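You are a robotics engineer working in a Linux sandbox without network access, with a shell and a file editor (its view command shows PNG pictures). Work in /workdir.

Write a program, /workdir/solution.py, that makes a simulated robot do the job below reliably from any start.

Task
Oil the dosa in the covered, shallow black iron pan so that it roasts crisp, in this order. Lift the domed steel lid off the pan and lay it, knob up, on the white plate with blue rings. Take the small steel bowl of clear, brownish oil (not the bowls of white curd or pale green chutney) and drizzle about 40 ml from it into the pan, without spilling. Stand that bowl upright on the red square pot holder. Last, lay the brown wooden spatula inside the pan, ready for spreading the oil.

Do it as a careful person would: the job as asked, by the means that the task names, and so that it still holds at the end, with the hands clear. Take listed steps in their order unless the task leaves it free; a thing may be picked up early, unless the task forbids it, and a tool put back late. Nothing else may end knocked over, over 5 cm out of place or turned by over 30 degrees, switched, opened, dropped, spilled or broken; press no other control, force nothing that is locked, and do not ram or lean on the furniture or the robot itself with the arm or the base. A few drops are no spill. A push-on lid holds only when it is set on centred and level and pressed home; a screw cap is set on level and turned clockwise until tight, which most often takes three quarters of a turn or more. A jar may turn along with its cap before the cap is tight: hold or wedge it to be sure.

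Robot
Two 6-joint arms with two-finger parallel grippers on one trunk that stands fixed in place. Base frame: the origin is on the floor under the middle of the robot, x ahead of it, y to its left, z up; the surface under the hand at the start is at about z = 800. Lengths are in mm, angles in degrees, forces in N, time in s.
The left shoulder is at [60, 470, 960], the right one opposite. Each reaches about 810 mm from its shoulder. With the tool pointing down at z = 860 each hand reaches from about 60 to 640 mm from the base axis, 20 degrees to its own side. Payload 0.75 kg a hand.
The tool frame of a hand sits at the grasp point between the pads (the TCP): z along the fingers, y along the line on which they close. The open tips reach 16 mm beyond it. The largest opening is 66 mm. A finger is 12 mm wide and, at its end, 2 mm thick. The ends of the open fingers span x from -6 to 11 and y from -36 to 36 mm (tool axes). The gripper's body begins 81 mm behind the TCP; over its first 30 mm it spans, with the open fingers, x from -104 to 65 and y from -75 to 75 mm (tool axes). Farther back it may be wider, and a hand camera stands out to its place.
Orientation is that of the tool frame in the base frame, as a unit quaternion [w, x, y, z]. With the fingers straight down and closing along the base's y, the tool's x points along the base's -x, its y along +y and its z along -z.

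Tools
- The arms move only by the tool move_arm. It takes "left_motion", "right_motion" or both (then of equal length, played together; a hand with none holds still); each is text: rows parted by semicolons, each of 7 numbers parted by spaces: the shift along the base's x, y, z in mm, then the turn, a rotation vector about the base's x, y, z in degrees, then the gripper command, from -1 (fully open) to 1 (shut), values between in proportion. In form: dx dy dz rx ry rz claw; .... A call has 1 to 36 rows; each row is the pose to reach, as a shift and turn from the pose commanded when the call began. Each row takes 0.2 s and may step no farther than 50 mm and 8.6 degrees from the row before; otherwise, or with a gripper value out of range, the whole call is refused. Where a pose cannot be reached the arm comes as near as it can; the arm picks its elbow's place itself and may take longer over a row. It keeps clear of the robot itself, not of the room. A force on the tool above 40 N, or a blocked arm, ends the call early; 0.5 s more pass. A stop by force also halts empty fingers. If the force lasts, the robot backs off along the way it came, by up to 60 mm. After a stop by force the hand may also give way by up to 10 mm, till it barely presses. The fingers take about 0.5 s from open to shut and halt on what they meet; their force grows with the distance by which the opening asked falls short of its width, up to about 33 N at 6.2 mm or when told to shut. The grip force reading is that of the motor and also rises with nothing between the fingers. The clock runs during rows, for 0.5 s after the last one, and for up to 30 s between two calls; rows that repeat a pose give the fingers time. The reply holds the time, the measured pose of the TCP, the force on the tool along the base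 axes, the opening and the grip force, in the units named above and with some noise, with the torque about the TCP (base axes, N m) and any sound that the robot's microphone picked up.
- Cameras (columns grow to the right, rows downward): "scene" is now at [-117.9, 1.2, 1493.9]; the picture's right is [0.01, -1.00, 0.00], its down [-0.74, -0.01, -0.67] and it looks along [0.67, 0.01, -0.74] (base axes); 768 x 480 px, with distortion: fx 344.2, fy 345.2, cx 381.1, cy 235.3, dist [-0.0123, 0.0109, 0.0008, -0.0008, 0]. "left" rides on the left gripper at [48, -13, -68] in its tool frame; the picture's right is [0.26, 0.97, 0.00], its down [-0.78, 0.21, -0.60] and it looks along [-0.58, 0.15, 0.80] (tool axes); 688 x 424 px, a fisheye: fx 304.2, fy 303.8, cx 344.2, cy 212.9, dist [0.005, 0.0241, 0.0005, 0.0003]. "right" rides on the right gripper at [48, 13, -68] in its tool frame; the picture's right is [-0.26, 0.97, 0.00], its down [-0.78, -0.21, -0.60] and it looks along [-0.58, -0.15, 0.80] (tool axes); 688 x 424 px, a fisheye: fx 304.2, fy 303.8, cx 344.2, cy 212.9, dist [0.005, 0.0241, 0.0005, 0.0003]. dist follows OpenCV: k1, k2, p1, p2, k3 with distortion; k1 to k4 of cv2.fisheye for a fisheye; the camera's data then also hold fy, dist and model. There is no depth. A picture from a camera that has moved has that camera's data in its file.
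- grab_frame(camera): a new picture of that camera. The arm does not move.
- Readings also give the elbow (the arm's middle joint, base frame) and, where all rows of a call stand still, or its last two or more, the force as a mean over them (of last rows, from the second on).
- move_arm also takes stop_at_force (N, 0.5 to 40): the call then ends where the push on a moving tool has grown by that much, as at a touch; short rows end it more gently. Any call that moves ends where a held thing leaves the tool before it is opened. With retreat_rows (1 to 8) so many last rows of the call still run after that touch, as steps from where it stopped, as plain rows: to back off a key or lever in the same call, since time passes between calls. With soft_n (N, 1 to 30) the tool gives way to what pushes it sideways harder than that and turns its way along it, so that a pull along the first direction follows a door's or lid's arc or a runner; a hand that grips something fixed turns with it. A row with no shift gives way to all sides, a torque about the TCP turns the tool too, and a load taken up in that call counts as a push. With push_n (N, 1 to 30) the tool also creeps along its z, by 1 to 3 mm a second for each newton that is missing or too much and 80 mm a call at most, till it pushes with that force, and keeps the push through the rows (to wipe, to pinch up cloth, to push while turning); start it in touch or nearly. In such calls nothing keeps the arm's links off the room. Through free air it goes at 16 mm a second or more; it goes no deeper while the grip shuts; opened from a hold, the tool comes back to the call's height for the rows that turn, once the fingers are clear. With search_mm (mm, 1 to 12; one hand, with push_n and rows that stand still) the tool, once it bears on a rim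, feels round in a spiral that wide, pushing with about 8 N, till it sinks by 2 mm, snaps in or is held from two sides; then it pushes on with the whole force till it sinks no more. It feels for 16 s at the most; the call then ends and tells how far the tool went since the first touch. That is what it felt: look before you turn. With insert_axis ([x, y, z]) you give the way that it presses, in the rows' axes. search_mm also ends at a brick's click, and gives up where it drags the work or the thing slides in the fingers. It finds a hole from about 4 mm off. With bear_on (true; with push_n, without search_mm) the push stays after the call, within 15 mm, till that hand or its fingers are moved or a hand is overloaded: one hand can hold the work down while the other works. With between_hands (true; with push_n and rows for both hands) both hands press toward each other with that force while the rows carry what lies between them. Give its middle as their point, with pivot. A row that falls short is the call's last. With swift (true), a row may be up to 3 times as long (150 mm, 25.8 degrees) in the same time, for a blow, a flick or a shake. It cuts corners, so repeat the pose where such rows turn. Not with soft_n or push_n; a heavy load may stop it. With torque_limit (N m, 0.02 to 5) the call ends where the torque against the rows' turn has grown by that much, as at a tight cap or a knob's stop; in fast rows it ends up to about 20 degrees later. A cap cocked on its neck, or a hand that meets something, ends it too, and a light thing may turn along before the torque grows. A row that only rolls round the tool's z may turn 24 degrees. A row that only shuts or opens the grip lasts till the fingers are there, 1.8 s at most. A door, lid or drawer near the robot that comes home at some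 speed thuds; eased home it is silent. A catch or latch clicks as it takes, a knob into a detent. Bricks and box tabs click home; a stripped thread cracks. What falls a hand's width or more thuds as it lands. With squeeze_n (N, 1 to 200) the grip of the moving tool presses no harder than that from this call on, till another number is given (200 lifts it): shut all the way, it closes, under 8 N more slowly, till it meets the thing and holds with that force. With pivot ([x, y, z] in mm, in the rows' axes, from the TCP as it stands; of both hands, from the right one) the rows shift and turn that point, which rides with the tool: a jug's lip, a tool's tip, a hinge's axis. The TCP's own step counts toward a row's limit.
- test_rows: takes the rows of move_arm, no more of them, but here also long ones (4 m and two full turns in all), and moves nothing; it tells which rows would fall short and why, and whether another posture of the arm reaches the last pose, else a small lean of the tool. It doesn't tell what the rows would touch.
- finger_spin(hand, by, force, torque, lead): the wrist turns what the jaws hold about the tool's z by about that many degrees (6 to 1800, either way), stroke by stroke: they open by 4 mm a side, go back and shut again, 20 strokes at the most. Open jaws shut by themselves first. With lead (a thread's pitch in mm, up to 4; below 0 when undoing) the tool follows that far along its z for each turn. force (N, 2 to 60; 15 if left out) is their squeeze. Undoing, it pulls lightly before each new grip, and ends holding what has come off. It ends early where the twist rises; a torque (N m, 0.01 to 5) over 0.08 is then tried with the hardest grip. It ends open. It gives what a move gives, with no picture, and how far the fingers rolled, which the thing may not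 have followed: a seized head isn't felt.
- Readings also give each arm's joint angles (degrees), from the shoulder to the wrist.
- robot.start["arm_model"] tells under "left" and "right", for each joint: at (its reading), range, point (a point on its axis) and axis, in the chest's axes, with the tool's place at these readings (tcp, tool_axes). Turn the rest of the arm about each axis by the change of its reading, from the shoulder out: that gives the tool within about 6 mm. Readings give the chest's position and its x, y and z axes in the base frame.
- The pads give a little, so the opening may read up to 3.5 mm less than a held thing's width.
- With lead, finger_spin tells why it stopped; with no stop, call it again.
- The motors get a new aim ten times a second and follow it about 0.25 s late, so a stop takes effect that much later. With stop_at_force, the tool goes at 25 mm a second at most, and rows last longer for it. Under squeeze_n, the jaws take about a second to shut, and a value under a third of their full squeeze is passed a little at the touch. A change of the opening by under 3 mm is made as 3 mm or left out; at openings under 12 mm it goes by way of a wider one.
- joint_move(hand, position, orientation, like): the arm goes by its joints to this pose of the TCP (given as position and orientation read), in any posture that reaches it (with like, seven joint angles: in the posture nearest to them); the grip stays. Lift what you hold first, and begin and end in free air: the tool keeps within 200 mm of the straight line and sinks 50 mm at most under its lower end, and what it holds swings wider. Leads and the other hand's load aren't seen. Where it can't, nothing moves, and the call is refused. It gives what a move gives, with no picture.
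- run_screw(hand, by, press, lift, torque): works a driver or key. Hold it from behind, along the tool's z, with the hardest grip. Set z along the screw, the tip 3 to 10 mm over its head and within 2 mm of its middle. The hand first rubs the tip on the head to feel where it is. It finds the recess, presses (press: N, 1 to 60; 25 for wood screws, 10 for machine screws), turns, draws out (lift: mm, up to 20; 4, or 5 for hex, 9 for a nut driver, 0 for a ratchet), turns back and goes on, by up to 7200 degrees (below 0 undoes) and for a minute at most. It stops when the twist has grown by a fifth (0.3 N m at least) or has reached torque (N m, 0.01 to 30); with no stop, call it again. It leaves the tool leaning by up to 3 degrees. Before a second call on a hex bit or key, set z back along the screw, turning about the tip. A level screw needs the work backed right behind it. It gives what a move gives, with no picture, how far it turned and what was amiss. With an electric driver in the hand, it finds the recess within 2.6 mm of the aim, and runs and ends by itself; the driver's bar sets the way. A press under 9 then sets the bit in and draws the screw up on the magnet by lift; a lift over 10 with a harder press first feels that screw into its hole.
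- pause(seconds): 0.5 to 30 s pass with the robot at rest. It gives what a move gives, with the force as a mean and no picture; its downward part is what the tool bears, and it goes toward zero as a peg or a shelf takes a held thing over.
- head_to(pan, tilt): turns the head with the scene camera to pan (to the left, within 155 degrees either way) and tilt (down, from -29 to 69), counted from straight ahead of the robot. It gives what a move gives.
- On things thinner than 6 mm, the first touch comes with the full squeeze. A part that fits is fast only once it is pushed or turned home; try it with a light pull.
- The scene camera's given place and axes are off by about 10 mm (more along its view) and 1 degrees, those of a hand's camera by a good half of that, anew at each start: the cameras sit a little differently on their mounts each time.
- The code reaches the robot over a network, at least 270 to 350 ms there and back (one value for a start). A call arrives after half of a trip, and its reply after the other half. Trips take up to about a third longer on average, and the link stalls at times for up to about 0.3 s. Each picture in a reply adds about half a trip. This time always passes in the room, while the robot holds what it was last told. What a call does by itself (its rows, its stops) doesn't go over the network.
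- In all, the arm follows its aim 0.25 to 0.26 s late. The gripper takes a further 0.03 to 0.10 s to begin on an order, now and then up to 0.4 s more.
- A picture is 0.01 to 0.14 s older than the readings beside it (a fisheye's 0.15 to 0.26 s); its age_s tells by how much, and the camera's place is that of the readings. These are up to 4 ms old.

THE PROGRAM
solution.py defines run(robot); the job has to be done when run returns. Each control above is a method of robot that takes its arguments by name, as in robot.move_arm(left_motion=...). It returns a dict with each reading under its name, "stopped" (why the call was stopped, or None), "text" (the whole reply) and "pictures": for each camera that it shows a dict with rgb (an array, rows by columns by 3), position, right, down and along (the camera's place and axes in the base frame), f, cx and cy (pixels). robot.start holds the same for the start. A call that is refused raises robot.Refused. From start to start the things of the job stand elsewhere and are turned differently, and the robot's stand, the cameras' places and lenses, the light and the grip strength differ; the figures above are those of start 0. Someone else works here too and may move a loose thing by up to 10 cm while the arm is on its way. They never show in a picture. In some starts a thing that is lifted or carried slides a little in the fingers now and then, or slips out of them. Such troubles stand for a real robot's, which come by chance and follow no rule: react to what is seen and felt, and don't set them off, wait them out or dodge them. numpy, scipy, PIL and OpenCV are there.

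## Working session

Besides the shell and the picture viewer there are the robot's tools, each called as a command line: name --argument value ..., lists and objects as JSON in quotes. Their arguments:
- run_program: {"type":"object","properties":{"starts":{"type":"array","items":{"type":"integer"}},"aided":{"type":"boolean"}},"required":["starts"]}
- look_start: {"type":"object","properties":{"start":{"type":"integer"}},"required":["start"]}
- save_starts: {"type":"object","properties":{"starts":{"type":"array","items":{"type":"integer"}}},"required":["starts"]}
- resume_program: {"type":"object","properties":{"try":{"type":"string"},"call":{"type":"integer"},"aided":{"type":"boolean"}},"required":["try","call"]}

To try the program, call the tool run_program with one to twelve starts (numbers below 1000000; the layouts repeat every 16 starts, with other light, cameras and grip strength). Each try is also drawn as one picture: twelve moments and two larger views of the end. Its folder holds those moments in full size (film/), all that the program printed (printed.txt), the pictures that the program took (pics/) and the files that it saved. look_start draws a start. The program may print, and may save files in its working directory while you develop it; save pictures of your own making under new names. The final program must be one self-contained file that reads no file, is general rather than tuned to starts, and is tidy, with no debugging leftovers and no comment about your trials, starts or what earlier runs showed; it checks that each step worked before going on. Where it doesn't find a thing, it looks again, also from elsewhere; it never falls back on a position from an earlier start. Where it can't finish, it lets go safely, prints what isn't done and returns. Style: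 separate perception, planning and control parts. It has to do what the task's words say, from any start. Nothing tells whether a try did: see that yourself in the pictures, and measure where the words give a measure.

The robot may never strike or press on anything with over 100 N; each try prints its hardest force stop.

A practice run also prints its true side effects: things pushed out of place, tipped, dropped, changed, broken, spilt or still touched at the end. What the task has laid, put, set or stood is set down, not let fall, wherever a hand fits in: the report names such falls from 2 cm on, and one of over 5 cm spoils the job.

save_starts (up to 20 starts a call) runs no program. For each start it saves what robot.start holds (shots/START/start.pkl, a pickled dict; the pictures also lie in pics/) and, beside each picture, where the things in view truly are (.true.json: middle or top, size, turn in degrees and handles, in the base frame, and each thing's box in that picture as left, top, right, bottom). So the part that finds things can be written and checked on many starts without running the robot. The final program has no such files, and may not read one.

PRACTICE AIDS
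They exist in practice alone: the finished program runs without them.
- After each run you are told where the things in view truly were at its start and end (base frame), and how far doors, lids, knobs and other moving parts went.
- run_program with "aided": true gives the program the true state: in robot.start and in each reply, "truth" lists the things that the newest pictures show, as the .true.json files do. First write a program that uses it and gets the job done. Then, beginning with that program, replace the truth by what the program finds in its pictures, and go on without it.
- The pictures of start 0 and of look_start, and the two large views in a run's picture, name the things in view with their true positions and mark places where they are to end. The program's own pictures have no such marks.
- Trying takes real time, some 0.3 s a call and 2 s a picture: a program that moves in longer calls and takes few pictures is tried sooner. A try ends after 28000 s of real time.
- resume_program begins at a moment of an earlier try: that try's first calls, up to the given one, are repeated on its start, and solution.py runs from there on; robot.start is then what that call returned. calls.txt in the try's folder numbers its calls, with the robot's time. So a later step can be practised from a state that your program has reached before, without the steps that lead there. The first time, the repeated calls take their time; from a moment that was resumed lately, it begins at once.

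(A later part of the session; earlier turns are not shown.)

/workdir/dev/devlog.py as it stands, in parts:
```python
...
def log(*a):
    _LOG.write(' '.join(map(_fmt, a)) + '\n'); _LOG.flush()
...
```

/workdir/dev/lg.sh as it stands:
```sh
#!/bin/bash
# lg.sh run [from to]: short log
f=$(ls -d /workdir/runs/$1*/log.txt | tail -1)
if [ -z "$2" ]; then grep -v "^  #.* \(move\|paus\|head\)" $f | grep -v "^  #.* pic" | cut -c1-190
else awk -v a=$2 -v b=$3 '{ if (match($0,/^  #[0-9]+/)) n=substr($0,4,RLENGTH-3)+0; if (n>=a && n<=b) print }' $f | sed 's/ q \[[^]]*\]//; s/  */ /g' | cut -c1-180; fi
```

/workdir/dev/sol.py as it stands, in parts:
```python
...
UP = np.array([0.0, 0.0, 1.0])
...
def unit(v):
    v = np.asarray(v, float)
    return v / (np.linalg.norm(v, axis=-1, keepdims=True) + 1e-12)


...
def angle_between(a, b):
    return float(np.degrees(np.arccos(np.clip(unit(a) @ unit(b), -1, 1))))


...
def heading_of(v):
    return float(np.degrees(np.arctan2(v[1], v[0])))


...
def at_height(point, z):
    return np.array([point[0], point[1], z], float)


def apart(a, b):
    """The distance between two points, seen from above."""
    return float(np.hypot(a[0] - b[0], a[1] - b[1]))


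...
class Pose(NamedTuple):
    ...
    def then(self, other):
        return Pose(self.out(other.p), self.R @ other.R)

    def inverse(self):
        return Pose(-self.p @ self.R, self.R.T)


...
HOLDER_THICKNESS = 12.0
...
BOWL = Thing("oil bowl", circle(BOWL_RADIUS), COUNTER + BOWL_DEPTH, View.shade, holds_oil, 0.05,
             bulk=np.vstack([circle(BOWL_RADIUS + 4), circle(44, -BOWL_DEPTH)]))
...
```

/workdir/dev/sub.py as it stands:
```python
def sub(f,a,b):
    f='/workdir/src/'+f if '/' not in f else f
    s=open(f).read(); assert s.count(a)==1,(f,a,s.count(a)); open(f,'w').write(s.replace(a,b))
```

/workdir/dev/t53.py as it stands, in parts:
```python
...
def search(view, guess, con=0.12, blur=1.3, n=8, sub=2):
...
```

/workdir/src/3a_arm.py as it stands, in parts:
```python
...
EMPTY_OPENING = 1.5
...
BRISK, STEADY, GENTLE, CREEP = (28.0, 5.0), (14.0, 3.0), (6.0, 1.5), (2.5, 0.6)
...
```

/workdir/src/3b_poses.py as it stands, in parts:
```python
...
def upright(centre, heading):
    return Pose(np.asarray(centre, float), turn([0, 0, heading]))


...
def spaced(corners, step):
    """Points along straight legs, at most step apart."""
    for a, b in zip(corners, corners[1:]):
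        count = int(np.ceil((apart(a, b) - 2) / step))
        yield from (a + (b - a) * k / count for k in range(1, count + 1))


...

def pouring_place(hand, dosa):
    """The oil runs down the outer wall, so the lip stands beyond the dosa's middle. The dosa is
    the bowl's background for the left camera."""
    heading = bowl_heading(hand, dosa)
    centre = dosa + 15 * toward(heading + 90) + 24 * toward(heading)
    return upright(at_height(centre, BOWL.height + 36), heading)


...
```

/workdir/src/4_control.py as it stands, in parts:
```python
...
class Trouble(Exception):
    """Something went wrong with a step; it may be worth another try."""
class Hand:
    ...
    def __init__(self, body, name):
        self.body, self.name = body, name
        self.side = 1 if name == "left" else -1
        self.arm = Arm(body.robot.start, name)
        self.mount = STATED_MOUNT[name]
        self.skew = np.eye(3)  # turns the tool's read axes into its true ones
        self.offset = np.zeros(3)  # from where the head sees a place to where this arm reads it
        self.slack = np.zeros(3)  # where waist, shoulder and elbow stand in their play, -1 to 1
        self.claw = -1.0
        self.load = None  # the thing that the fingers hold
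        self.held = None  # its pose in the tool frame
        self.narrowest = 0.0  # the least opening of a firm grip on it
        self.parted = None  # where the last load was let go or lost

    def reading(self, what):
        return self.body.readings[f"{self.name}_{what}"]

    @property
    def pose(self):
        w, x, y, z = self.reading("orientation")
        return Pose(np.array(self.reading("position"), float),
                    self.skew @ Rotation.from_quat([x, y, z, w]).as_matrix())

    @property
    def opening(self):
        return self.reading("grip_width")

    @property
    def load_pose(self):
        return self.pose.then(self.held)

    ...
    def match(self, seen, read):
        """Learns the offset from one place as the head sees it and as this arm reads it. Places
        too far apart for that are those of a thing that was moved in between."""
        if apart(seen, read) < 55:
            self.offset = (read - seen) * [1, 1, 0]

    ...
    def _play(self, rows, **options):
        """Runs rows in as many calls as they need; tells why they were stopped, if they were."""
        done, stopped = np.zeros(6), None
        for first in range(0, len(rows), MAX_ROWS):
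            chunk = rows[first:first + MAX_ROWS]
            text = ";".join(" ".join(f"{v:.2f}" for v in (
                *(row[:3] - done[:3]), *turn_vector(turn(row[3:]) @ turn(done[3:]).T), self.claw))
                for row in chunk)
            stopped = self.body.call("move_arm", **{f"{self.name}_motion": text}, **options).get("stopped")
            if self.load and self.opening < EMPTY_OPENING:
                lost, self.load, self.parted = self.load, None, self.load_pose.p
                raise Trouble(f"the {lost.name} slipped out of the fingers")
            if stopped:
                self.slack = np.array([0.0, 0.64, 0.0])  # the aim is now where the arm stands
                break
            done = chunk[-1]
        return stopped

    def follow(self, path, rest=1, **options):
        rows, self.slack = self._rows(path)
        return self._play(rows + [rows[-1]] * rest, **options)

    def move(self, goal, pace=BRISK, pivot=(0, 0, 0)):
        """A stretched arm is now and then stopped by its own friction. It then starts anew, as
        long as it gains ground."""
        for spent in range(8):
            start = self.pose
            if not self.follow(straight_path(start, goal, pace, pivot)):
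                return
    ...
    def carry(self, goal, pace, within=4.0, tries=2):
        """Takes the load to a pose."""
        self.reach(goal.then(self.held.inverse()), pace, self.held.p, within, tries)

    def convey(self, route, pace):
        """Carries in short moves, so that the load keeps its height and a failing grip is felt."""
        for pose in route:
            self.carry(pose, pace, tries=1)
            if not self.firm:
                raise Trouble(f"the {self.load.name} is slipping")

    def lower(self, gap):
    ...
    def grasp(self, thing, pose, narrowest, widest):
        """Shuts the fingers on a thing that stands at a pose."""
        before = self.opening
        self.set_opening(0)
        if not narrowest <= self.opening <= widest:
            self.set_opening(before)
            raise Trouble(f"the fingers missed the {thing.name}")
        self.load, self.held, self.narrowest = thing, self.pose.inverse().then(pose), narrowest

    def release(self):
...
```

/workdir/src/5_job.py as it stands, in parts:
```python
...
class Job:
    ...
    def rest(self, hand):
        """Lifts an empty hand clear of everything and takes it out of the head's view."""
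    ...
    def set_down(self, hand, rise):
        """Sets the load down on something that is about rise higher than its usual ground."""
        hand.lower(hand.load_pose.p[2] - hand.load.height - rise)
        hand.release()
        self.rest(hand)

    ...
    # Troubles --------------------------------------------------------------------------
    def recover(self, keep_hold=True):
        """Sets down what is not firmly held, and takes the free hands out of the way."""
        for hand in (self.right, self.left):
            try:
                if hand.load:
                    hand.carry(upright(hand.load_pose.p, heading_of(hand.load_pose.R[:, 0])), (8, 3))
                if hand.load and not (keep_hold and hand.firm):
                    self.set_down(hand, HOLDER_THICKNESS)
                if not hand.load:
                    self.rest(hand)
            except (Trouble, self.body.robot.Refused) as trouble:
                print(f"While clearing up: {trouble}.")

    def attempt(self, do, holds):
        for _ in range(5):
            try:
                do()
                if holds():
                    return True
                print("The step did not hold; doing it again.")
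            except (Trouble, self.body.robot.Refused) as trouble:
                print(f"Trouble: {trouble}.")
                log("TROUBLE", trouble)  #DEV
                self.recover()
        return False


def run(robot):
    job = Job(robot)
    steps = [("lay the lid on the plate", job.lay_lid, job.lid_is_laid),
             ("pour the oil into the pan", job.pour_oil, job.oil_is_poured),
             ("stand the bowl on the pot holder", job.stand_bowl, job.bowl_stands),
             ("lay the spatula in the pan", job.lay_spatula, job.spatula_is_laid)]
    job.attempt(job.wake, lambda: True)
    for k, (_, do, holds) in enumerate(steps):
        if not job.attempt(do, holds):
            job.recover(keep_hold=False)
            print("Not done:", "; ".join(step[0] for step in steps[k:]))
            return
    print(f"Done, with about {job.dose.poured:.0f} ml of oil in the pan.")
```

```bash
cd /workdir && cat > dev/grips.py <<'E'
import re,sys,glob
for d in sys.argv[1:]:
  for f in sorted(glob.glob(f'runs/{d}*/log.txt')):
    L=[l for l in open(f) if re.match(r'\s+#\d+ move r',l)]
    rows=[(int(re.match(r'\s+#(\d+)',l).group(1)),[float(x) for x in re.search(r'\[([^]]*)\]',l).group(1).split(',')],float(re.search(r'lean (\S+)',l).group(1)),*map(float,re.search(r' w (\S+) (\S+)',l).groups())) for l in L]
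    for i in range(1,len(rows)):
        if rows[i-1][3]>30 and rows[i][3]<11 and rows[i][1][2]>835 and rows[i][4]>10:
            z0=rows[i][1][2]; s=[]; last=None
            for r in rows[i:]:
                if r[3]>20: break
                if last is None or abs(r[3]-last)>0.25: s.append(f'{r[3]}@{r[1][2]-z0:.0f}'); last=r[3]
                if r[3]<1: break
            print(f.split('/')[1],'#%d'%rows[i][0],'x%.0f z%.0f lean %.0f F%.0f:'%(rows[i][1][0],z0,rows[i][2],rows[i][4]),' '.join(s[:10]))
E
python3 dev/grips.py 006 007 01
```

```text
006_start3 #41 x665 z854 lean 46 F33: 7.0@0 4.7@15 4.3@51
010_start16 #49 x698 z851 lean 54 F26: 9.2@0 6.6@4
010_start21 #44 x656 z856 lean 47 F25: 7.1@0 6.4@6
010_start24 #42 x650 z854 lean 46 F32: 7.7@0 6.6@10
011_start16 #51 x696 z858 lean 59 F26: 8.3@0 5.0@10
011_start18 #50 x708 z858 lean 52 F23: 8.4@0 6.7@5
011_start19 #48 x650 z851 lean 45 F34: 7.3@0 5.7@9 2.7@47 3.4@39 3.1@41 3.8@33 3.4@35 3.1@41 2.5@63 3.4@33
011_start24 #47 x652 z854 lean 46 F32: 7.7@0 6.4@11 5.9@39
014_start24 #79 x653 z852 lean 46 F32: 7.7@0 3.7@10 4.2@11
014_start24 #110 x652 z854 lean 46 F32: 7.7@0 5.7@10 4.2@24
015_start18 #58 x708 z858 lean 51 F23: 8.2@0 6.8@-0 6.5@22 4.6@24
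015_start18 #160 x446 z866 lean 48 F23: 8.0@0 6.5@20
015_start18 #189 x459 z865 lean 47 F23: 8.0@0 6.5@17
015_start18 #222 x442 z865 lean 47 F23: 7.8@0 4.4@18 4.0@24 4.4@2
015_start18 #253 x434 z867 lean 48 F23: 6.8@0 4.6@18
015_start24 #68 x651 z855 lean 46 F32: 7.5@0 5.9@10 5.5@88
016_start23 #54 x654 z850 lean 44 F33: 7.3@0 5.4@10 5.1@87 4.6@12
016_start24 #67 x652 z853 lean 46 F32: 7.7@0 6.6@12 6.2@38 5.9@38
017_start16 #58 x698 z857 lean 59 F26: 8.4@0 6.2@4 5.9@6 4.8@15 0.0@24
017_start16 #87 x669 z852 lean 48 F26: 7.7@0 5.7@2 4.8@21 4.1@17 0.0@41
017_start16 #117 x628 z852 lean 43 F26: 6.2@0 4.8@2
017_start19 #53 x649 z850 lean 45 F33: 7.8@0 6.6@11 2.9@41 3.6@30 3.9@25
017_start19 #78 x607 z853 lean 46 F33: 6.2@0 4.5@9 4.2@38
017_start26 #56 x653 z844 lean 42 F24: 7.8@0 6.3@12 5.9@42 5.5@101 5.1@114 4.8@119
018_start24 #69 x653 z854 lean 46 F32: 7.5@0 6.2@3 5.9@32 5.5@36 5.1@34 4.8@40 5.1@37 4.8@36
019_start16 #56 x694 z857 lean 59 F26: 8.5@0 6.2@6 5.7@8 5.0@20
019_start16 #99 x648 z849 lean 44 F26: 8.3@0 6.9@0 2.8@46 4.1@25 3.5@32 0.0@18
019_start16 #127 x644 z850 lean 44 F26: 7.3@0 4.9@3 4.6@12 4.1@75 3.8@33
019_start26 #57 x653 z845 lean 42 F24: 7.8@0 6.5@3 6.1@43 5.7@50 5.3@50
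```

```bash
cd /workdir && python3 - <<'E'
import sys; sys.path.insert(0,'dev')
from sub import sub
sub('4_control.py','''    @property
    def firm(self):
        return self.opening >= self.narrowest

''','')
sub('4_control.py','''        self.narrowest = 0.0  # the least opening of a firm grip on it
''','''        self.narrowest = 0.0  # the least opening of a firm grip on it
        self.firm = False
''')
sub('4_control.py','''            if self.load and self.opening < EMPTY_OPENING:
                lost, self.load, self.parted = self.load, None, self.load_pose.p
                raise Trouble(f"the {lost.name} slipped out of the fingers")
            if stopped:
                self.slack = np.array([0.0, 0.64, 0.0])  # the aim is now where the arm stands
                break
            done = chunk[-1]
        return stopped
''','''            if stopped:
                self.slack = np.array([0.0, 0.64, 0.0])  # the aim is now where the arm stands
            self._feel_grip()
            if stopped:
                break
            done = chunk[-1]
        return stopped

    def _feel_grip(self):
        if self.load and self.opening < EMPTY_OPENING:
            lost, self.load, self.parted = self.load, None, self.load_pose.p
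            raise Trouble(f"the {lost.name} slipped out of the fingers")
        if self.load and self.firm and self.opening < self.narrowest:
            self.firm = False
            raise Trouble(f"the {self.load.name} is slipping")
''')
sub('4_control.py','''            self.carry(pose, pace, tries=1)
            if not self.firm:
                raise Trouble(f"the {self.load.name} is slipping")
''','''            self.carry(pose, pace, tries=1)
''')
sub('4_control.py','''        self.load, self.held, self.narrowest = thing, self.pose.inverse().then(pose), narrowest
''','''        self.load, self.held = thing, self.pose.inverse().then(pose)
        self.narrowest, self.firm = narrowest, True
''')
sub('3b_poses.py','''def pouring_place(hand, dosa):''','''def clear_of_rim(point, pan):
    """The nearest place over which the bowl can be set down flat: well inside the pan, or
    beyond its handles."""
    distance = apart(point, pan)
    wanted = min(distance, 45) if distance < 130 else max(distance, 215)
    return point + (wanted - distance) * unit((point - pan) * [1, 1, 0])


def pouring_place(hand, dosa):''')
sub('5_job.py','''    def recover(self, keep_hold=True):
        """Sets down what is not firmly held, and takes the free hands out of the way."""
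        for hand in (self.right, self.left):
            try:
                if hand.load:
                    hand.carry(upright(hand.load_pose.p, heading_of(hand.load_pose.R[:, 0])), (8, 3))
                if hand.load and not (keep_hold and hand.firm):
                    self.set_down(hand, HOLDER_THICKNESS)
                if not hand.load:
                    self.rest(hand)
            except (Trouble, self.body.robot.Refused) as trouble:
                print(f"While clearing up: {trouble}.")
''','''    def secure(self, hand, keep_hold):
        """Levels a load and sets it down unless it is firmly held; takes a free hand out of the way."""
        if not hand.load:
            return self.rest(hand)
        place = upright(hand.load_pose.p, heading_of(hand.load_pose.R[:, 0]))
        if angle_between(hand.load_pose.R[:, 2], UP) > 5:
            hand.carry(place, (8, 3))
        if keep_hold and hand.firm:
            return None
        if hand.load is BOWL:
            spot = clear_of_rim(place.p, self.pan.centre + hand.offset)
            hand.convey((place._replace(p=at_height(point, BOWL.height + 45))
                         for point in spaced([place.p, spot], 30)), GENTLE)
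        return self.set_down(hand, HOLDER_THICKNESS)

    def recover(self, keep_hold=True):
        for hand in (self.right, self.left):
            for _ in range(3):
                try:
                    self.secure(hand, keep_hold)
                    break
                except (Trouble, self.body.robot.Refused) as trouble:
                    print(f"While clearing up: {trouble}.")
''')
sub('5_job.py','''    def attempt(self, do, holds):
        for _ in range(5):''','''    def give_up(self):
        """Lets go of everything; the bowl goes to the pot holder if it can."""
        self.recover()
        if self.right.load is BOWL:
            self.attempt(self.stand_bowl, self.bowl_stands, tries=1)
        self.recover(keep_hold=False)

    def attempt(self, do, holds, tries=6):
        for _ in range(tries):''')
sub('5_job.py','''            job.recover(keep_hold=False)
            print("Not''','''            job.give_up()
            print("Not''')
E
dev/build.sh dev
```

```text
(no output)
```

run_program --starts '[33,34,36,37,38,41]'

```text
start 33: the program ran to its end; ended at 508 s after 211 calls; force stops 0; side effects: none; picture: runs/020_start33/film.png
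truly, at the start (base frame, mm): steel pan lid middle [400.0, -50.0, 852.0], turned -90.0 degrees; dinner plate middle [380.0, 270.0, 812.0], turned -90.0 degrees; steel oil bowl middle [688.0, -216.0, 831.0], turned -90.0 degrees; iron dosa pan middle [400.0, -50.0, 813.0], turned -90.0 degrees; pot holder middle [411.0, -423.0, 806.0], turned -96.0 degrees; wooden spatula middle [234.0, -386.0, 807.0], turned 90.0 degrees; right burner knob middle [588.0, -24.0, 881.0], turned to 0.0 degrees (shut 0.0, open 170.0); middle burner knob middle [588.0, 207.0, 881.0], turned to 0.0 degrees (shut 0.0, open 170.0); oil spoon middle [565.0, -250.0, 807.0], turned 82.0 degrees; lid middle [722.0, -313.0, 940.0], turned -72.0 degrees; black pepper jar middle [780.0, -445.0, 1045.0], turned 180.0 degrees; oil jar middle [722.0, -313.0, 874.0], turned -72.0 degrees; iron turner middle [260.0, 441.0, 804.0], turned -90.0 degrees; turmeric jar middle [765.0, -445.0, 923.0], turned 180.0 degrees; spice rack middle [778.0, -443.0, 951.0], turned -90.0 degrees
truly, at the end (base frame, mm): steel pan lid middle [388.0, 270.0, 851.0], turned -92.0 degrees; dinner plate middle [381.0, 271.0, 812.0], turned -91.0 degrees; steel oil bowl middle [407.0, -411.0, 841.0], turned -93.0 degrees; iron dosa pan middle [400.0, -50.0, 813.0], turned -90.0 degrees; pot holder middle [413.0, -423.0, 806.0], turned -96.0 degrees; wooden spatula middle [351.0, -187.0, 829.0], turned 64.0 degrees; iron turner middle [260.0, 441.0, 804.0], turned -90.0 degrees; left burner knob middle [588.0, 433.0, 881.0], turned to 0.0 degrees (shut 0.0, open 170.0); lid middle [690.0, -445.0, 1079.0], turned 180.0 degrees; paprika jar middle [690.0, -445.0, 1045.0], turned 180.0 degrees; lid middle [685.0, -445.0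, 957.0], turned 180.0 degrees; dish cloth middle [303.0, -753.0, 801.0], its own corners [[224.0, -668.0, 801.0], [219.0, -827.0, 801.0], [378.0, -834.0, 801.0], [383.0, -675.0, 801.0]], 100% lying open; cinnamon jar middle [685.0, -445.0, 923.0], turned 180.0 degrees
truly, parts that move: right burner knob turns from 0 (shut) to 170 (open) degrees: 0 at the start, 0 to 0 on the way, 0 at the end; middle burner knob turns from 0 (shut) to 170 (open) degrees: 0 at the start, 0 to 0 on the way, 0 at the end; left burner knob turns from 0 (shut) to 170 (open) degrees: 0 at the start, 0 to 0 on the way, 0 at the end; top right drawers drawer slides from 0 (shut) to 475 (open) mm: 0 at the start, 0 to 0 on the way, 0 at the end
Trouble: the spatula slipped out of the fingers.
Trouble: the spatula is not where it was seen.
Trouble: the spatula is not where it was seen.
Trouble: the spatula is not where it was seen.
Trouble: the spatula is not where it was seen.
Trouble: the spatula is not where it was seen.
Not done: lay the spatula in the pan

start 34: the program ran to its end; ended at 482 s after 235 calls; force stops 2, the hardest at 40 N; side effects: none; picture: runs/020_start34/film.png
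truly, at the start (base frame, mm): steel pan lid middle [450.0, 0.0, 852.0], turned -90.0 degrees; dinner plate middle [495.0, 400.0, 812.0], turned -93.0 degrees; steel oil bowl middle [738.0, -166.0, 831.0], turned -90.0 degrees; iron dosa pan middle [450.0, 0.0, 813.0], turned -90.0 degrees; pot holder middle [471.0, -303.0, 806.0], turned 54.0 degrees; wooden spatula middle [298.0, -419.0, 807.0], turned -72.0 degrees; oil spoon middle [615.0, -200.0, 807.0], turned 82.0 degrees; right burner knob middle [638.0, 25.0, 881.0], turned to 0.0 degrees (shut 0.0, open 170.0); lid middle [771.0, -263.0, 940.0], turned -72.0 degrees; paprika jar middle [740.0, -395.0, 1045.0], turned 180.0 degrees; oil jar middle [771.0, -263.0, 874.0], turned -72.0 degrees; middle burner knob middle [638.0, 257.0, 881.0], turned to 0.0 degrees (shut 0.0, open 170.0)
truly, at the end (base frame, mm): steel pan lid middle [508.0, 409.0, 851.0], turned -90.0 degrees; dinner plate middle [495.0, 400.0, 812.0], turned -93.0 degrees; steel oil bowl middle [483.0, -312.0, 841.0], turned -102.0 degrees; iron dosa pan middle [450.0, 0.0, 813.0], turned -90.0 degrees; pot holder middle [473.0, -302.0, 806.0], turned 54.0 degrees; wooden spatula middle [453.0, 1.0, 823.0], turned -132.0 degrees; iron turner middle [310.0, 491.0, 804.0], turned -90.0 degrees; left burner knob middle [638.0, 483.0, 881.0], turned to 0.0 degrees (shut 0.0, open 170.0); dish cloth middle [353.0, -703.0, 801.0], its own corners [[274.0, -618.0, 801.0], [269.0, -777.0, 801.0], [428.0, -785.0, 801.0], [433.0, -625.0, 801.0]], 100% lying open; lid middle [740.0, -395.0, 1079.0], turned 180.0 degrees; paprika jar middle [740.0, -395.0, 1045.0], turned 180.0 degrees
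truly, parts that move: right burner knob turns from 0 (shut) to 170 (open) degrees: 0 at the start, 0 to 0 on the way, 0 at the end; middle burner knob turns from 0 (shut) to 170 (open) degrees: 0 at the start, 0 to 0 on the way, 0 at the end; left burner knob turns from 0 (shut) to 170 (open) degrees: 0 at the start, 0 to 0 on the way, 0 at the end; left pot cupboard door turns from 0 (shut) to 108 (open) degrees: 0 at the start, 0 to 0 on the way, 0 at the end; top right drawers drawer slides from 0 (shut) to 475 (open) mm: 0 at the start, 0 to 0 on the way, 0 at the end; second right drawers drawer slides from 0 (shut) to 475 (open) mm: 0 at the start, 0 to 0 on the way, 0 at the end; right pot cupboard door turns from 0 (shut) to 108 (open) degrees: 0 at the start, 0 to 0 on the way, 0 at the end
Done, with about 51 ml of oil in the pan.

start 36: the program ran to its end; ended at 442 s after 210 calls; force stops 0; side effects: none; picture: runs/020_start36/film.png
truly, at the start (base frame, mm): steel pan lid middle [400.0, 0.0, 852.0], turned -90.0 degrees; dinner plate middle [380.0, 320.0, 812.0], turned -90.0 degrees; steel oil bowl middle [688.0, -166.0, 831.0], turned -90.0 degrees; iron dosa pan middle [400.0, 0.0, 813.0], turned -90.0 degrees; pot holder middle [423.0, -318.0, 806.0], turned -139.0 degrees; wooden spatula middle [260.0, -321.0, 807.0], turned 93.0 degrees; oil spoon middle [565.0, -200.0, 807.0], turned 82.0 degrees; right burner knob middle [588.0, 26.0, 881.0], turned to 0.0 degrees (shut 0.0, open 170.0); lid middle [722.0, -263.0, 940.0], turned -72.0 degrees; middle burner knob middle [588.0, 257.0, 881.0], turned to 0.0 degrees (shut 0.0, open 170.0); oil jar middle [722.0, -263.0, 874.0], turned -72.0 degrees; black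 pepper jar middle [780.0, -395.0, 1045.0], turned 180.0 degrees; turmeric jar middle [765.0, -395.0, 923.0], turned 180.0 degrees; lid middle [786.0, -312.0, 913.0], turned -90.0 degrees; spice rack middle [778.0, -393.0, 951.0], turned -90.0 degrees; salt jar middle [786.0, -312.0, 860.0], turned -90.0 degrees
truly, at the end (base frame, mm): steel pan lid middle [382.0, 303.0, 851.0], turned -90.0 degrees; dinner plate middle [379.0, 318.0, 812.0], turned -91.0 degrees; steel oil bowl middle [422.0, -306.0, 841.0], turned -72.0 degrees; iron dosa pan middle [400.0, 0.0, 813.0], turned -90.0 degrees; pot holder middle [426.0, -317.0, 806.0], turned -138.0 degrees; wooden spatula middle [402.0, 2.0, 823.0], turned 56.0 degrees; iron turner middle [260.0, 491.0, 804.0], turned -90.0 degrees; left burner knob middle [588.0, 483.0, 881.0], turned to 0.0 degrees (shut 0.0, open 170.0); lid middle [690.0, -395.0, 1079.0], turned 180.0 degrees; paprika jar middle [690.0, -395.0, 1045.0], turned 180.0 degrees; dish cloth middle [303.0, -703.0, 801.0], its own corners [[224.0, -618.0, 801.0], [219.0, -777.0, 801.0], [378.0, -784.0, 801.0], [383.0, -625.0, 801.0]], 100% lying open; lid middle [685.0, -395.0, 957.0], turned 180.0 degrees; middle burner knob middle [588.0, 257.0, 881.0], turned to 0.0 degrees (shut 0.0, open 170.0); cinnamon jar middle [685.0, -395.0, 923.0], turned 180.0 degrees
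truly, parts that move: right burner knob turns from 0 (shut) to 170 (open) degrees: 0 at the start, 0 to 0 on the way, 0 at the end; middle burner knob turns from 0 (shut) to 170 (open) degrees: 0 at the start, 0 to 0 on the way, 0 at the end; left burner knob turns from 0 (shut) to 170 (open) degrees: 0 at the start, 0 to 0 on the way, 0 at the end; top right drawers drawer slides from 0 (shut) to 475 (open) mm: 0 at the start, 0 to 0 on the way, 0 at the end
Trouble: the oil bowl slipped out of the fingers.
Done, with about 41 ml of oil in the pan.

start 37: the program ran to its end; ended at 405 s after 184 calls; force stops 0; side effects: none; picture: runs/020_start37/film.png
truly, at the start (base frame, mm): steel pan lid middle [400.0, 0.0, 852.0], turned -90.0 degrees; dinner plate middle [380.0, 320.0, 812.0], turned -90.0 degrees; steel oil bowl middle [688.0, -166.0, 831.0], turned -90.0 degrees; iron dosa pan middle [400.0, 0.0, 813.0], turned -90.0 degrees; pot holder middle [419.0, -305.0, 806.0], turned 54.0 degrees; wooden spatula middle [280.0, -329.0, 807.0], turned -90.0 degrees; paprika jar middle [690.0, -395.0, 1045.0], turned 180.0 degrees; oil spoon middle [565.0, -200.0, 807.0], turned 82.0 degrees; lid middle [685.0, -395.0, 957.0], turned 180.0 degrees; right burner knob middle [588.0, 26.0, 881.0], turned to 0.0 degrees (shut 0.0, open 170.0); lid middle [722.0, -263.0, 940.0], turned -72.0 degrees; cinnamon jar middle [685.0, -395.0, 923.0], turned 180.0 degrees; oil jar middle [722.0, -263.0, 874.0], turned -72.0 degrees; middle burner knob middle [588.0, 257.0, 881.0], turned to 0.0 degrees (shut 0.0, open 170.0); black pepper jar middle [780.0, -395.0, 1045.0], turned 180.0 degrees; lid middle [765.0, -395.0, 957.0], turned 180.0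 degrees
truly, at the end (base frame, mm): steel pan lid middle [378.0, 333.0, 851.0], turned -91.0 degrees; dinner plate middle [380.0, 321.0, 812.0], turned -91.0 degrees; steel oil bowl middle [430.0, -306.0, 841.0], turned -82.0 degrees; iron dosa pan middle [400.0, 0.0, 813.0], turned -90.0 degrees; pot holder middle [421.0, -304.0, 806.0], turned 54.0 degrees; wooden spatula middle [408.0, 8.0, 821.0], turned -124.0 degrees; iron turner middle [260.0, 491.0, 804.0], turned -90.0 degrees; left burner knob middle [588.0, 483.0, 881.0], turned to 0.0 degrees (shut 0.0, open 170.0); lid middle [690.0, -395.0, 1079.0], turned 180.0 degrees; paprika jar middle [690.0, -395.0, 1045.0], turned 180.0 degrees; dish cloth middle [303.0, -703.0, 801.0], its own corners [[224.0, -618.0, 801.0], [219.0, -777.0, 801.0], [378.0, -784.0, 801.0], [383.0, -625.0, 801.0]], 100% lying open; lid middle [685.0, -395.0, 957.0], turned 180.0 degrees; middle burner knob middle [588.0, 257.0, 881.0], turned to 0.0 degrees (shut 0.0, open 170.0); cinnamon jar middle [685.0, -395.0, 923.0], turned 180.0 degrees
truly, parts that move: right burner knob turns from 0 (shut) to 170 (open) degrees: 0 at the start, 0 to 0 on the way, 0 at the end; middle burner knob turns from 0 (shut) to 170 (open) degrees: 0 at the start, 0 to 0 on the way, 0 at the end; left burner knob turns from 0 (shut) to 170 (open) degrees: 0 at the start, 0 to 0 on the way, 0 at the end; top right drawers drawer slides from 0 (shut) to 475 (open) mm: 0 at the start, 0 to 0 on the way, 0 at the end
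Done, with about 39 ml of oil in the pan.

start 38: the program ran to its end; ended at 367 s after 177 calls; force stops 0; side effects: none; picture: runs/020_start38/film.png
truly, at the start (base frame, mm): steel pan lid middle [400.0, 0.0, 852.0], turned -90.0 degrees; dinner plate middle [380.0, 320.0, 812.0], turned -90.0 degrees; steel oil bowl middle [688.0, -166.0, 831.0], turned -90.0 degrees; iron dosa pan middle [400.0, 0.0, 813.0], turned -90.0 degrees; pot holder middle [439.0, -277.0, 806.0], turned -87.0 degrees; wooden spatula middle [287.0, -403.0, 807.0], turned 79.0 degrees; oil spoon middle [565.0, -200.0, 807.0], turned 82.0 degrees; right burner knob middle [588.0, 25.0, 881.0], turned to 0.0 degrees (shut 0.0, open 170.0); lid middle [721.0, -263.0, 940.0], turned -72.0 degrees; cinnamon jar middle [685.0, -395.0, 923.0], turned 180.0 degrees; middle burner knob middle [588.0, 257.0, 881.0], turned to 0.0 degrees (shut 0.0, open 170.0); oil jar middle [721.0, -263.0, 874.0], turned -72.0 degrees
truly, at the end (base frame, mm): steel pan lid middle [381.0, 322.0, 851.0], turned -87.0 degrees; dinner plate middle [380.0, 320.0, 812.0], turned -90.0 degrees; steel oil bowl middle [427.0, -278.0, 841.0], turned -75.0 degrees; iron dosa pan middle [400.0, 0.0, 813.0], turned -90.0 degrees; pot holder middle [443.0, -276.0, 806.0], turned -87.0 degrees; wooden spatula middle [404.0, 2.0, 822.0], turned 53.0 degrees; iron turner middle [260.0, 491.0, 804.0], turned -90.0 degrees; left burner knob middle [588.0, 483.0, 881.0], turned to 0.0 degrees (shut 0.0, open 170.0); lid middle [690.0, -395.0, 1079.0], turned 180.0 degrees; paprika jar middle [690.0, -395.0, 1045.0], turned 180.0 degrees; lid middle [685.0, -395.0, 957.0], turned 180.0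 degrees; dish cloth middle [303.0, -703.0, 801.0], its own corners [[224.0, -618.0, 801.0], [219.0, -777.0, 801.0], [378.0, -785.0, 801.0], [383.0, -625.0, 801.0]], 100% lying open; middle burner knob middle [588.0, 257.0, 881.0], turned to 0.0 degrees (shut 0.0, open 170.0); cinnamon jar middle [685.0, -395.0, 923.0], turned 180.0 degrees
truly, parts that move: right burner knob turns from 0 (shut) to 170 (open) degrees: 0 at the start, 0 to 0 on the way, 0 at the end; middle burner knob turns from 0 (shut) to 170 (open) degrees: 0 at the start, 0 to 0 on the way, 0 at the end; left burner knob turns from 0 (shut) to 170 (open) degrees: 0 at the start, 0 to 0 on the way, 0 at the end; top right drawers drawer slides from 0 (shut) to 475 (open) mm: 0 at the start, 0 to 0 on the way, 0 at the end; second right drawers drawer slides from 0 (shut) to 475 (open) mm: 0 at the start, 0 to 0 on the way, 0 at the end
Done, with about 41 ml of oil in the pan.

start 41: the program ran to its end; ended at 389 s after 189 calls; force stops 0; side effects: none; picture: runs/020_start41/film.png
truly, at the start (base frame, mm): steel pan lid middle [400.0, 0.0, 852.0], turned -90.0 degrees; dinner plate middle [380.0, 320.0, 812.0], turned -90.0 degrees; steel oil bowl middle [688.0, -166.0, 831.0], turned -90.0 degrees; iron dosa pan middle [400.0, 0.0, 813.0], turned -90.0 degrees; pot holder middle [413.0, -335.0, 806.0], turned -101.0 degrees; wooden spatula middle [280.0, -329.0, 807.0], turned -90.0 degrees; right burner knob middle [588.0, 26.0, 881.0], turned to 0.0 degrees (shut 0.0, open 170.0); oil spoon middle [565.0, -200.0, 807.0], turned 82.0 degrees; middle burner knob middle [588.0, 257.0, 881.0], turned to 0.0 degrees (shut 0.0, open 170.0); lid middle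 [722.0, -263.0, 940.0], turned -72.0 degrees; oil jar middle [722.0, -263.0, 874.0], turned -72.0 degrees
truly, at the end (base frame, mm): steel pan lid middle [384.0, 317.0, 851.0], turned -89.0 degrees; dinner plate middle [380.0, 320.0, 812.0], turned -90.0 degrees; steel oil bowl middle [405.0, -333.0, 841.0], turned -85.0 degrees; iron dosa pan middle [400.0, 0.0, 813.0], turned -90.0 degrees; pot holder middle [414.0, -335.0, 806.0], turned -101.0 degrees; wooden spatula middle [405.0, 1.0, 822.0], turned -128.0 degrees; iron turner middle [260.0, 491.0, 804.0], turned -90.0 degrees; left burner knob middle [588.0, 483.0, 881.0], turned to 0.0 degrees (shut 0.0, open 170.0); lid middle [690.0, -395.0, 1079.0], turned 180.0 degrees; paprika jar middle [690.0, -395.0, 1045.0], turned 180.0 degrees; dish cloth middle [303.0, -703.0, 801.0], its own corners [[224.0, -618.0, 801.0], [219.0, -777.0, 801.0], [378.0, -784.0, 801.0], [383.0, -625.0, 801.0]], 100% lying open; lid middle [685.0, -395.0, 957.0], turned 180.0 degrees; middle burner knob middle [588.0, 257.0, 881.0], turned to 0.0 degrees (shut 0.0, open 170.0); cinnamon jar middle [685.0, -395.0, 923.0], turned 180.0 degrees
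truly, parts that move: right burner knob turns from 0 (shut) to 170 (open) degrees: 0 at the start, 0 to 0 on the way, 0 at the end; middle burner knob turns from 0 (shut) to 170 (open) degrees: 0 at the start, 0 to 0 on the way, 0 at the end; left burner knob turns from 0 (shut) to 170 (open) degrees: 0 at the start, 0 to 0 on the way, 0 at the end; top right drawers drawer slides from 0 (shut) to 475 (open) mm: 0 at the start, 0 to 0 on the way, 0 at the end; second right drawers drawer slides from 0 (shut) to 475 (open) mm: 0 at the start, 0 to 0 on the way, 0 at the end
Trouble: the spatula is not where it was seen.
Done, with about 42 ml of oil in the pan.
```

```bash
cd /workdir; for s in 33 34 36 37 38 41; do echo == $s; dev/lg.sh 020_start$s | grep "POUR\|TROUBLE" | cut -c1-80; done; dev/lg.sh 020_start34 | grep gauge; python3 dev/grips.py 020; dev/lg.sh 020_start33 | tail -32
```

```text
== 33
POUR asked 28.88 reached 29.08 poured 0.79 bias -5.07
POUR asked 36.15 reached 36.03 poured 40.42 bias -2.85
TROUBLE the spatula slipped out of the fingers
TROUBLE the spatula is not where it was seen
TROUBLE the spatula is not where it was seen
TROUBLE the spatula is not where it was seen
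TROUBLE the spatula is not where it was seen
TROUBLE the spatula is not where it was seen
== 34
POUR asked 29.6 reached 29.53 poured 4.33 bias -2.09
POUR asked 34.04 reached 33.98 poured 25.0 bias -2.78
POUR asked 36.54 reached 36.37 poured 50.83 bias -0.86
== 36
TROUBLE the oil bowl slipped out of the fingers
POUR asked 30.64 reached 30.55 poured 15.43 bias -0.01
POUR asked 34.72 reached 34.89 poured 36.78 bias -0.7
POUR asked 35.41 reached 35.14 poured 41.04 bias -0.26
== 37
POUR asked 30.1 reached 30.08 poured 3.05 bias -2.35
POUR asked 34.71 reached 35.1 poured 29.6 bias -2.62
POUR asked 36.83 reached 36.69 poured 38.8 bias -2.67
== 38
POUR asked 30.35 reached 30.42 poured 17.38 bias 0.18
POUR asked 34.27 reached 34.15 poured 40.67 bias 0.41
== 41
POUR asked 30.05 reached 30.15 poured 13.42 bias -0.56
POUR asked 34.73 reached 34.73 poured 41.96 bias -0.24
TROUBLE the spatula is not where it was seen
gauge <[426.9  35.8 904.7] tilt [-2.8 -1.8] sup 0.85 yaw 0> off [-8.3  5.8  6. ] read [0.3 0. ] depth 20.85 [ 0.3 -0. ] 0.07
gauge <[426.1  34.8 903.4] tilt [-2.8 -1.7] sup 0.78 yaw 0> off [-8.   5.7  6.4] read [-0.   0.3] depth 21.6 [ 0.4 -0.1] 0.05
gauge <[424.8  34.7 902.5] tilt [-3.4 -2.1] sup 0.76 yaw 0> off [-7.8  5.3  5.8] read [-0.4  0.1] depth 25.05 [ 0.5 -0.1] 0.05
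gauge <[428.3  33.  904.2] tilt [0.3 0.3] sup 0.81 yaw 0> off [-6.9  5.   6.1] read [-0.1  0.2] depth 25.19 [ 0.5 -0. ] 0.05
gauge <[426.9  33.6 902.6] tilt [ 0. -0.] sup 0.79 yaw 0> off [-7.1  5.   5.9] read [ 0.2 -0. ] depth 29.69 [ 0.5 -0. ] 0.04
020_start33 #54 x658 z856 lean 47 F33: 8.2@0 6.8@4 5.1@82 4.8@35
020_start34 #59 x709 z856 lean 51 F32: 8.6@0 7.4@-0
020_start34 #102 x657 z855 lean 46 F32: 6.7@0 5.6@-3 5.2@70
020_start36 #56 x657 z856 lean 47 F22: 8.0@0 7.0@0 3.8@24 3.5@24 0.0@15
020_start36 #75 x649 z856 lean 47 F21: 7.7@0 5.8@0 5.4@35 4.2@84 3.8@79 4.2@10
020_start37 #54 x655 z858 lean 47 F33: 7.4@0 6.5@2 6.2@24
020_start38 #56 x653 z855 lean 46 F33: 7.4@0 5.6@2 4.7@12 4.3@36
020_start41 #57 x652 z854 lean 46 F33: 7.5@0 6.1@1 5.8@36 5.4@38
POUR asked 36.15 reached 36.03 poured 40.42 bias -2.85
followed pot holder <[ 383.7 -402.7  807. ] tilt [ 0.  -0.1] sup 1.00 yaw 84>
in hand <[ 384.8 -399.1  898.7] tilt [ 0.  -0.1] sup 0.84 yaw 0> [ 408.1 -423.4  898.7] [ 25.  -21.1   0. ]
followed pot holder <[ 383.5 -403.2  807. ] tilt [0.1 0.1] sup 1.00 yaw 84>
followed pot holder <[ 385.7 -402.7  807. ] tilt [ 0.1 -0.1] sup 1.00 yaw 84>
lies oil bowl <[ 386.6 -390.1  873. ] tilt [-0.1  0. ] sup 0.89 yaw 0> 13.38
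followed pan with the dosa <[385.  -36.9 806. ] tilt [-0.1 -0.1] sup 0.89 yaw 0>
located spatula <[ 222.6 -370.9  807. ] tilt [-0.  -0.1] sup 0.99 yaw 90>
sighted spatula <[ 240.4 -391.7  814.2] tilt [-0.3 -2. ] sup 0.93 yaw 90>
homing spatula <[ 239.3 -393.3  807.1] tilt [-0.   0.7] sup 0.87 yaw 89>
homing spatula <[ 237.  -394.4  811.5] tilt [0.5 2.6] sup 0.85 yaw 89>
TROUBLE the spatula slipped out of the fingers
followed pan with the dosa <[385.3 -36.4 806. ] tilt [-0.1 -0. ] sup 0.84 yaw 0>
located spatula <[ 352.1 -182.7  807. ] tilt [0. 0.] sup 0.65 yaw 56>
sighted spatula None
TROUBLE the spatula is not where it was seen
followed pan with the dosa <[385.2 -36.4 806. ] tilt [-0.1 -0. ] sup 0.83 yaw 0>
located spatula <[ 352.8 -182.3  807. ] tilt [0. 0.] sup 0.65 yaw 55>
sighted spatula None
TROUBLE the spatula is not where it was seen
followed pan with the dosa <[384.9 -36.8 806. ] tilt [-0.2 -0.1] sup 0.86 yaw 0>
located spatula <[ 357.2 -183.9  807. ] tilt [0. 0.] sup 0.67 yaw 56>
sighted spatula None
TROUBLE the spatula is not where it was seen
followed pan with the dosa <[390.5 -37.2 806. ] tilt [-0.2 -0.1] sup 0.80 yaw 0>
located spatula <[ 313.1 -248.4  815.3] tilt [-0.2 -0.2] sup 0.69 yaw 241>
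sighted spatula None
TROUBLE the spatula is not where it was seen
followed pan with the dosa <[384.2 -36.9 806. ] tilt [-0.2 -0.1] sup 0.84 yaw 0>
located spatula <[ 351.9 -183.4  807. ] tilt [0. 0.] sup 0.67 yaw 55>
sighted spatula None
TROUBLE the spatula is not where it was seen
```

```bash
cd /workdir && n=$(grep -n "spatula slipped" runs/020_start33/log.txt | cut -d: -f1); sed -n "$((n-22)),$((n+10))p" runs/020_start33/log.txt | sed 's/ q \[[^]]*\]//; s/  */ /g' | cut -c1-130; ls runs/020_start33/*.png | tail -22 | xargs -n1 basename | tr '\n' ' '
```

```text
 #141 move r 6 t 319.2 [240.4, -386.0, 852.1] hd 89.0 lean 22.2 yz -1.5 F [0.3, -3.0, 9.6] w 39.8 0.0 
 #142 pic right
homing spatula <[ 237. -394.4 811.5] tilt [0.5 2.6] sup 0.85 yaw 89>
 #143 move r 4 t 322.3 [237.0, -387.8, 834.8] hd 88.2 lean 22.0 yz -0.6 F [1.6, 0.2, 8.7] w 39.8 0.0 
 #144 move r 3 t 323.9 [238.1, -388.1, 828.5] hd 88.2 lean 22.0 yz -0.7 F [1.8, 0.0, 8.5] w 39.8 0.0 
 #145 move r 2 t 325.1 [238.1, -388.8, 827.3] hd 88.2 lean 22.0 yz -0.6 F [0.5, 1.1, 8.9] w 39.8 0.0 
 #146 move r 2 t 326.4 [238.1, -389.5, 826.3] hd 88.2 lean 22.0 yz -0.6 F [1.6, 0.2, 8.9] w 39.8 0.1 
 #147 move r 2 t 327.7 [238.0, -389.5, 825.1] hd 88.0 lean 22.0 yz -0.8 F [0.4, -1.5, 8.6] w 39.8 0.2 
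 #148 move r 2 t 328.9 [237.7, -389.6, 825.0] hd 88.1 lean 22.0 yz -0.6 F [1.8, -1.1, 8.1] w 39.8 0.0 
 #149 move r 2 t 330.2 [237.6, -389.4, 824.9] hd 88.1 lean 22.0 yz -0.6 F [0.4, -1.2, 6.8] w 39.8 0.0 
 #150 move r 2 t 331.6 [237.3, -389.4, 824.7] hd 87.9 lean 22.0 yz -0.7 F [-0.4, -0.7, 7.9] w 39.8 0.0 
 #151 move r 2 t 332.9 [234.6, -390.0, 824.6] hd 88.0 lean 21.9 yz 0.1 F [3.4, 1.1, -7.8] w 39.8 0.1 
 #152 move r 2 t 334.2 [235.5, -390.4, 829.9] hd 88.1 lean 22.1 yz -0.5 F [-0.6, 0.6, -13.0] w 39.8 0.1 
 #153 move r 3 t 335.9 [236.0, -390.9, 830.3] hd 88.1 lean 22.0 yz -0.5 F [1.3, 0.7, -7.0] w 13.3 32.8 
 #154 move r 7 t 338.2 [238.5, -390.1, 859.8] hd 88.1 lean 22.3 yz -0.9 F [1.4, 3.3, -12.9] w 13.3 32.5 
 #155 move r 2 t 339.5 [236.9, -390.7, 861.5] hd 88.0 lean 21.7 yz -0.6 F [6.8, -1.1, -10.8] w 13.3 33.6 
 #156 move r 4 t 341.2 [252.1, -353.7, 860.5] hd 84.2 lean 21.7 yz 0.3 F [-10.2, -5.4, 2.2] w 13.3 33.3 
 #157 move r 5 t 343.1 [274.4, -320.0, 861.0] hd 79.1 lean 21.8 yz -0.0 F [-9.7, -6.9, 2.3] w 13.3 32.8 
 #158 move r 5 t 345.1 [292.9, -280.4, 858.7] hd 75.4 lean 22.2 yz 0.6 F [-9.7, -8.0, 3.4] w 13.3 33.5 
 #159 move r 4 t 346.7 [313.5, -244.6, 861.7] hd 70.9 lean 21.7 yz 0.4 F [-8.6, -7.8, 2.0] w 13.3 32.9 
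 #160 move r 4 t 348.6 [328.8, -208.3, 860.3] hd 66.5 lean 22.0 yz 0.8 F [-9.3, -8.7, 1.8] w 13.3 32.3 
 #161 move r 4 t 350.7 [352.2, -171.4, 861.9] hd 62.7 lean 22.3 yz 0.7 F [4.6, 5.7, 2.4] w 0.0 25.8 stopped in row 4 (right hand):
TROUBLE the spatula slipped out of the fingers
 #162 move r 10 t 353.5 [352.1, -171.5, 910.1] hd 62.4 lean 22.1 yz 0.7 F [0.5, -0.1, -11.0] w 0.0 26.0 
 #163 move r 14 t 357.2 [306.9, -455.3, 1127.8] hd 0.3 lean 21.9 yz 3.2 F [2.1, 2.1, -8.4] w 66.0 0.1 
 #164 pic scene
followed pan with the dosa <[385.3 -36.4 806. ] tilt [-0.1 -0. ] sup 0.84 yaw 0>
 #165 pic scene
 #166 pic scene
 #167 head r 1 t 366.5 [306.5, -456.1, 1130.4] hd -0.1 lean 22.1 yz 3.2 F [4.7, 1.8, -1.1] w 66.0 0.0 
 #168 pic scene
 #169 head r 1 t 373.4 [306.3, -456.7, 1131.4] hd -0.1 lean 22.4 yz 3.2 F [3.7, 1.5, -0.2] w 66.0 0.1 
 #170 pic scene
v176_scene.png v177_scene.png v178_scene.png v180_right.png v182_scene.png v183_scene.png v184_scene.png v186_scene.png v188_right.png v190_scene.png v191_scene.png v192_scene.png v194_scene.png v196_scene.png v198_scene.png v200_right.png v202_right.png v204_right.png v206_scene.png v207_scene.png v208_scene.png v210_right.png 
```

```bash
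cd /workdir && python3 - <<'E'
import cv2,numpy as np
d='runs/020_start33/'
a=cv2.resize(cv2.imread(d+'v164_scene.png')[170:420,340:640],None,fx=2,fy=2,interpolation=cv2.INTER_CUBIC)
b=cv2.imread(d+'v180_right.png')[::-1,::-1]; b=cv2.copyMakeBorder(b,0,500-424,0,0,0)
cv2.imwrite('/tmp/m.png',np.hstack([a,b]))
E
```

```text
(no output)
```

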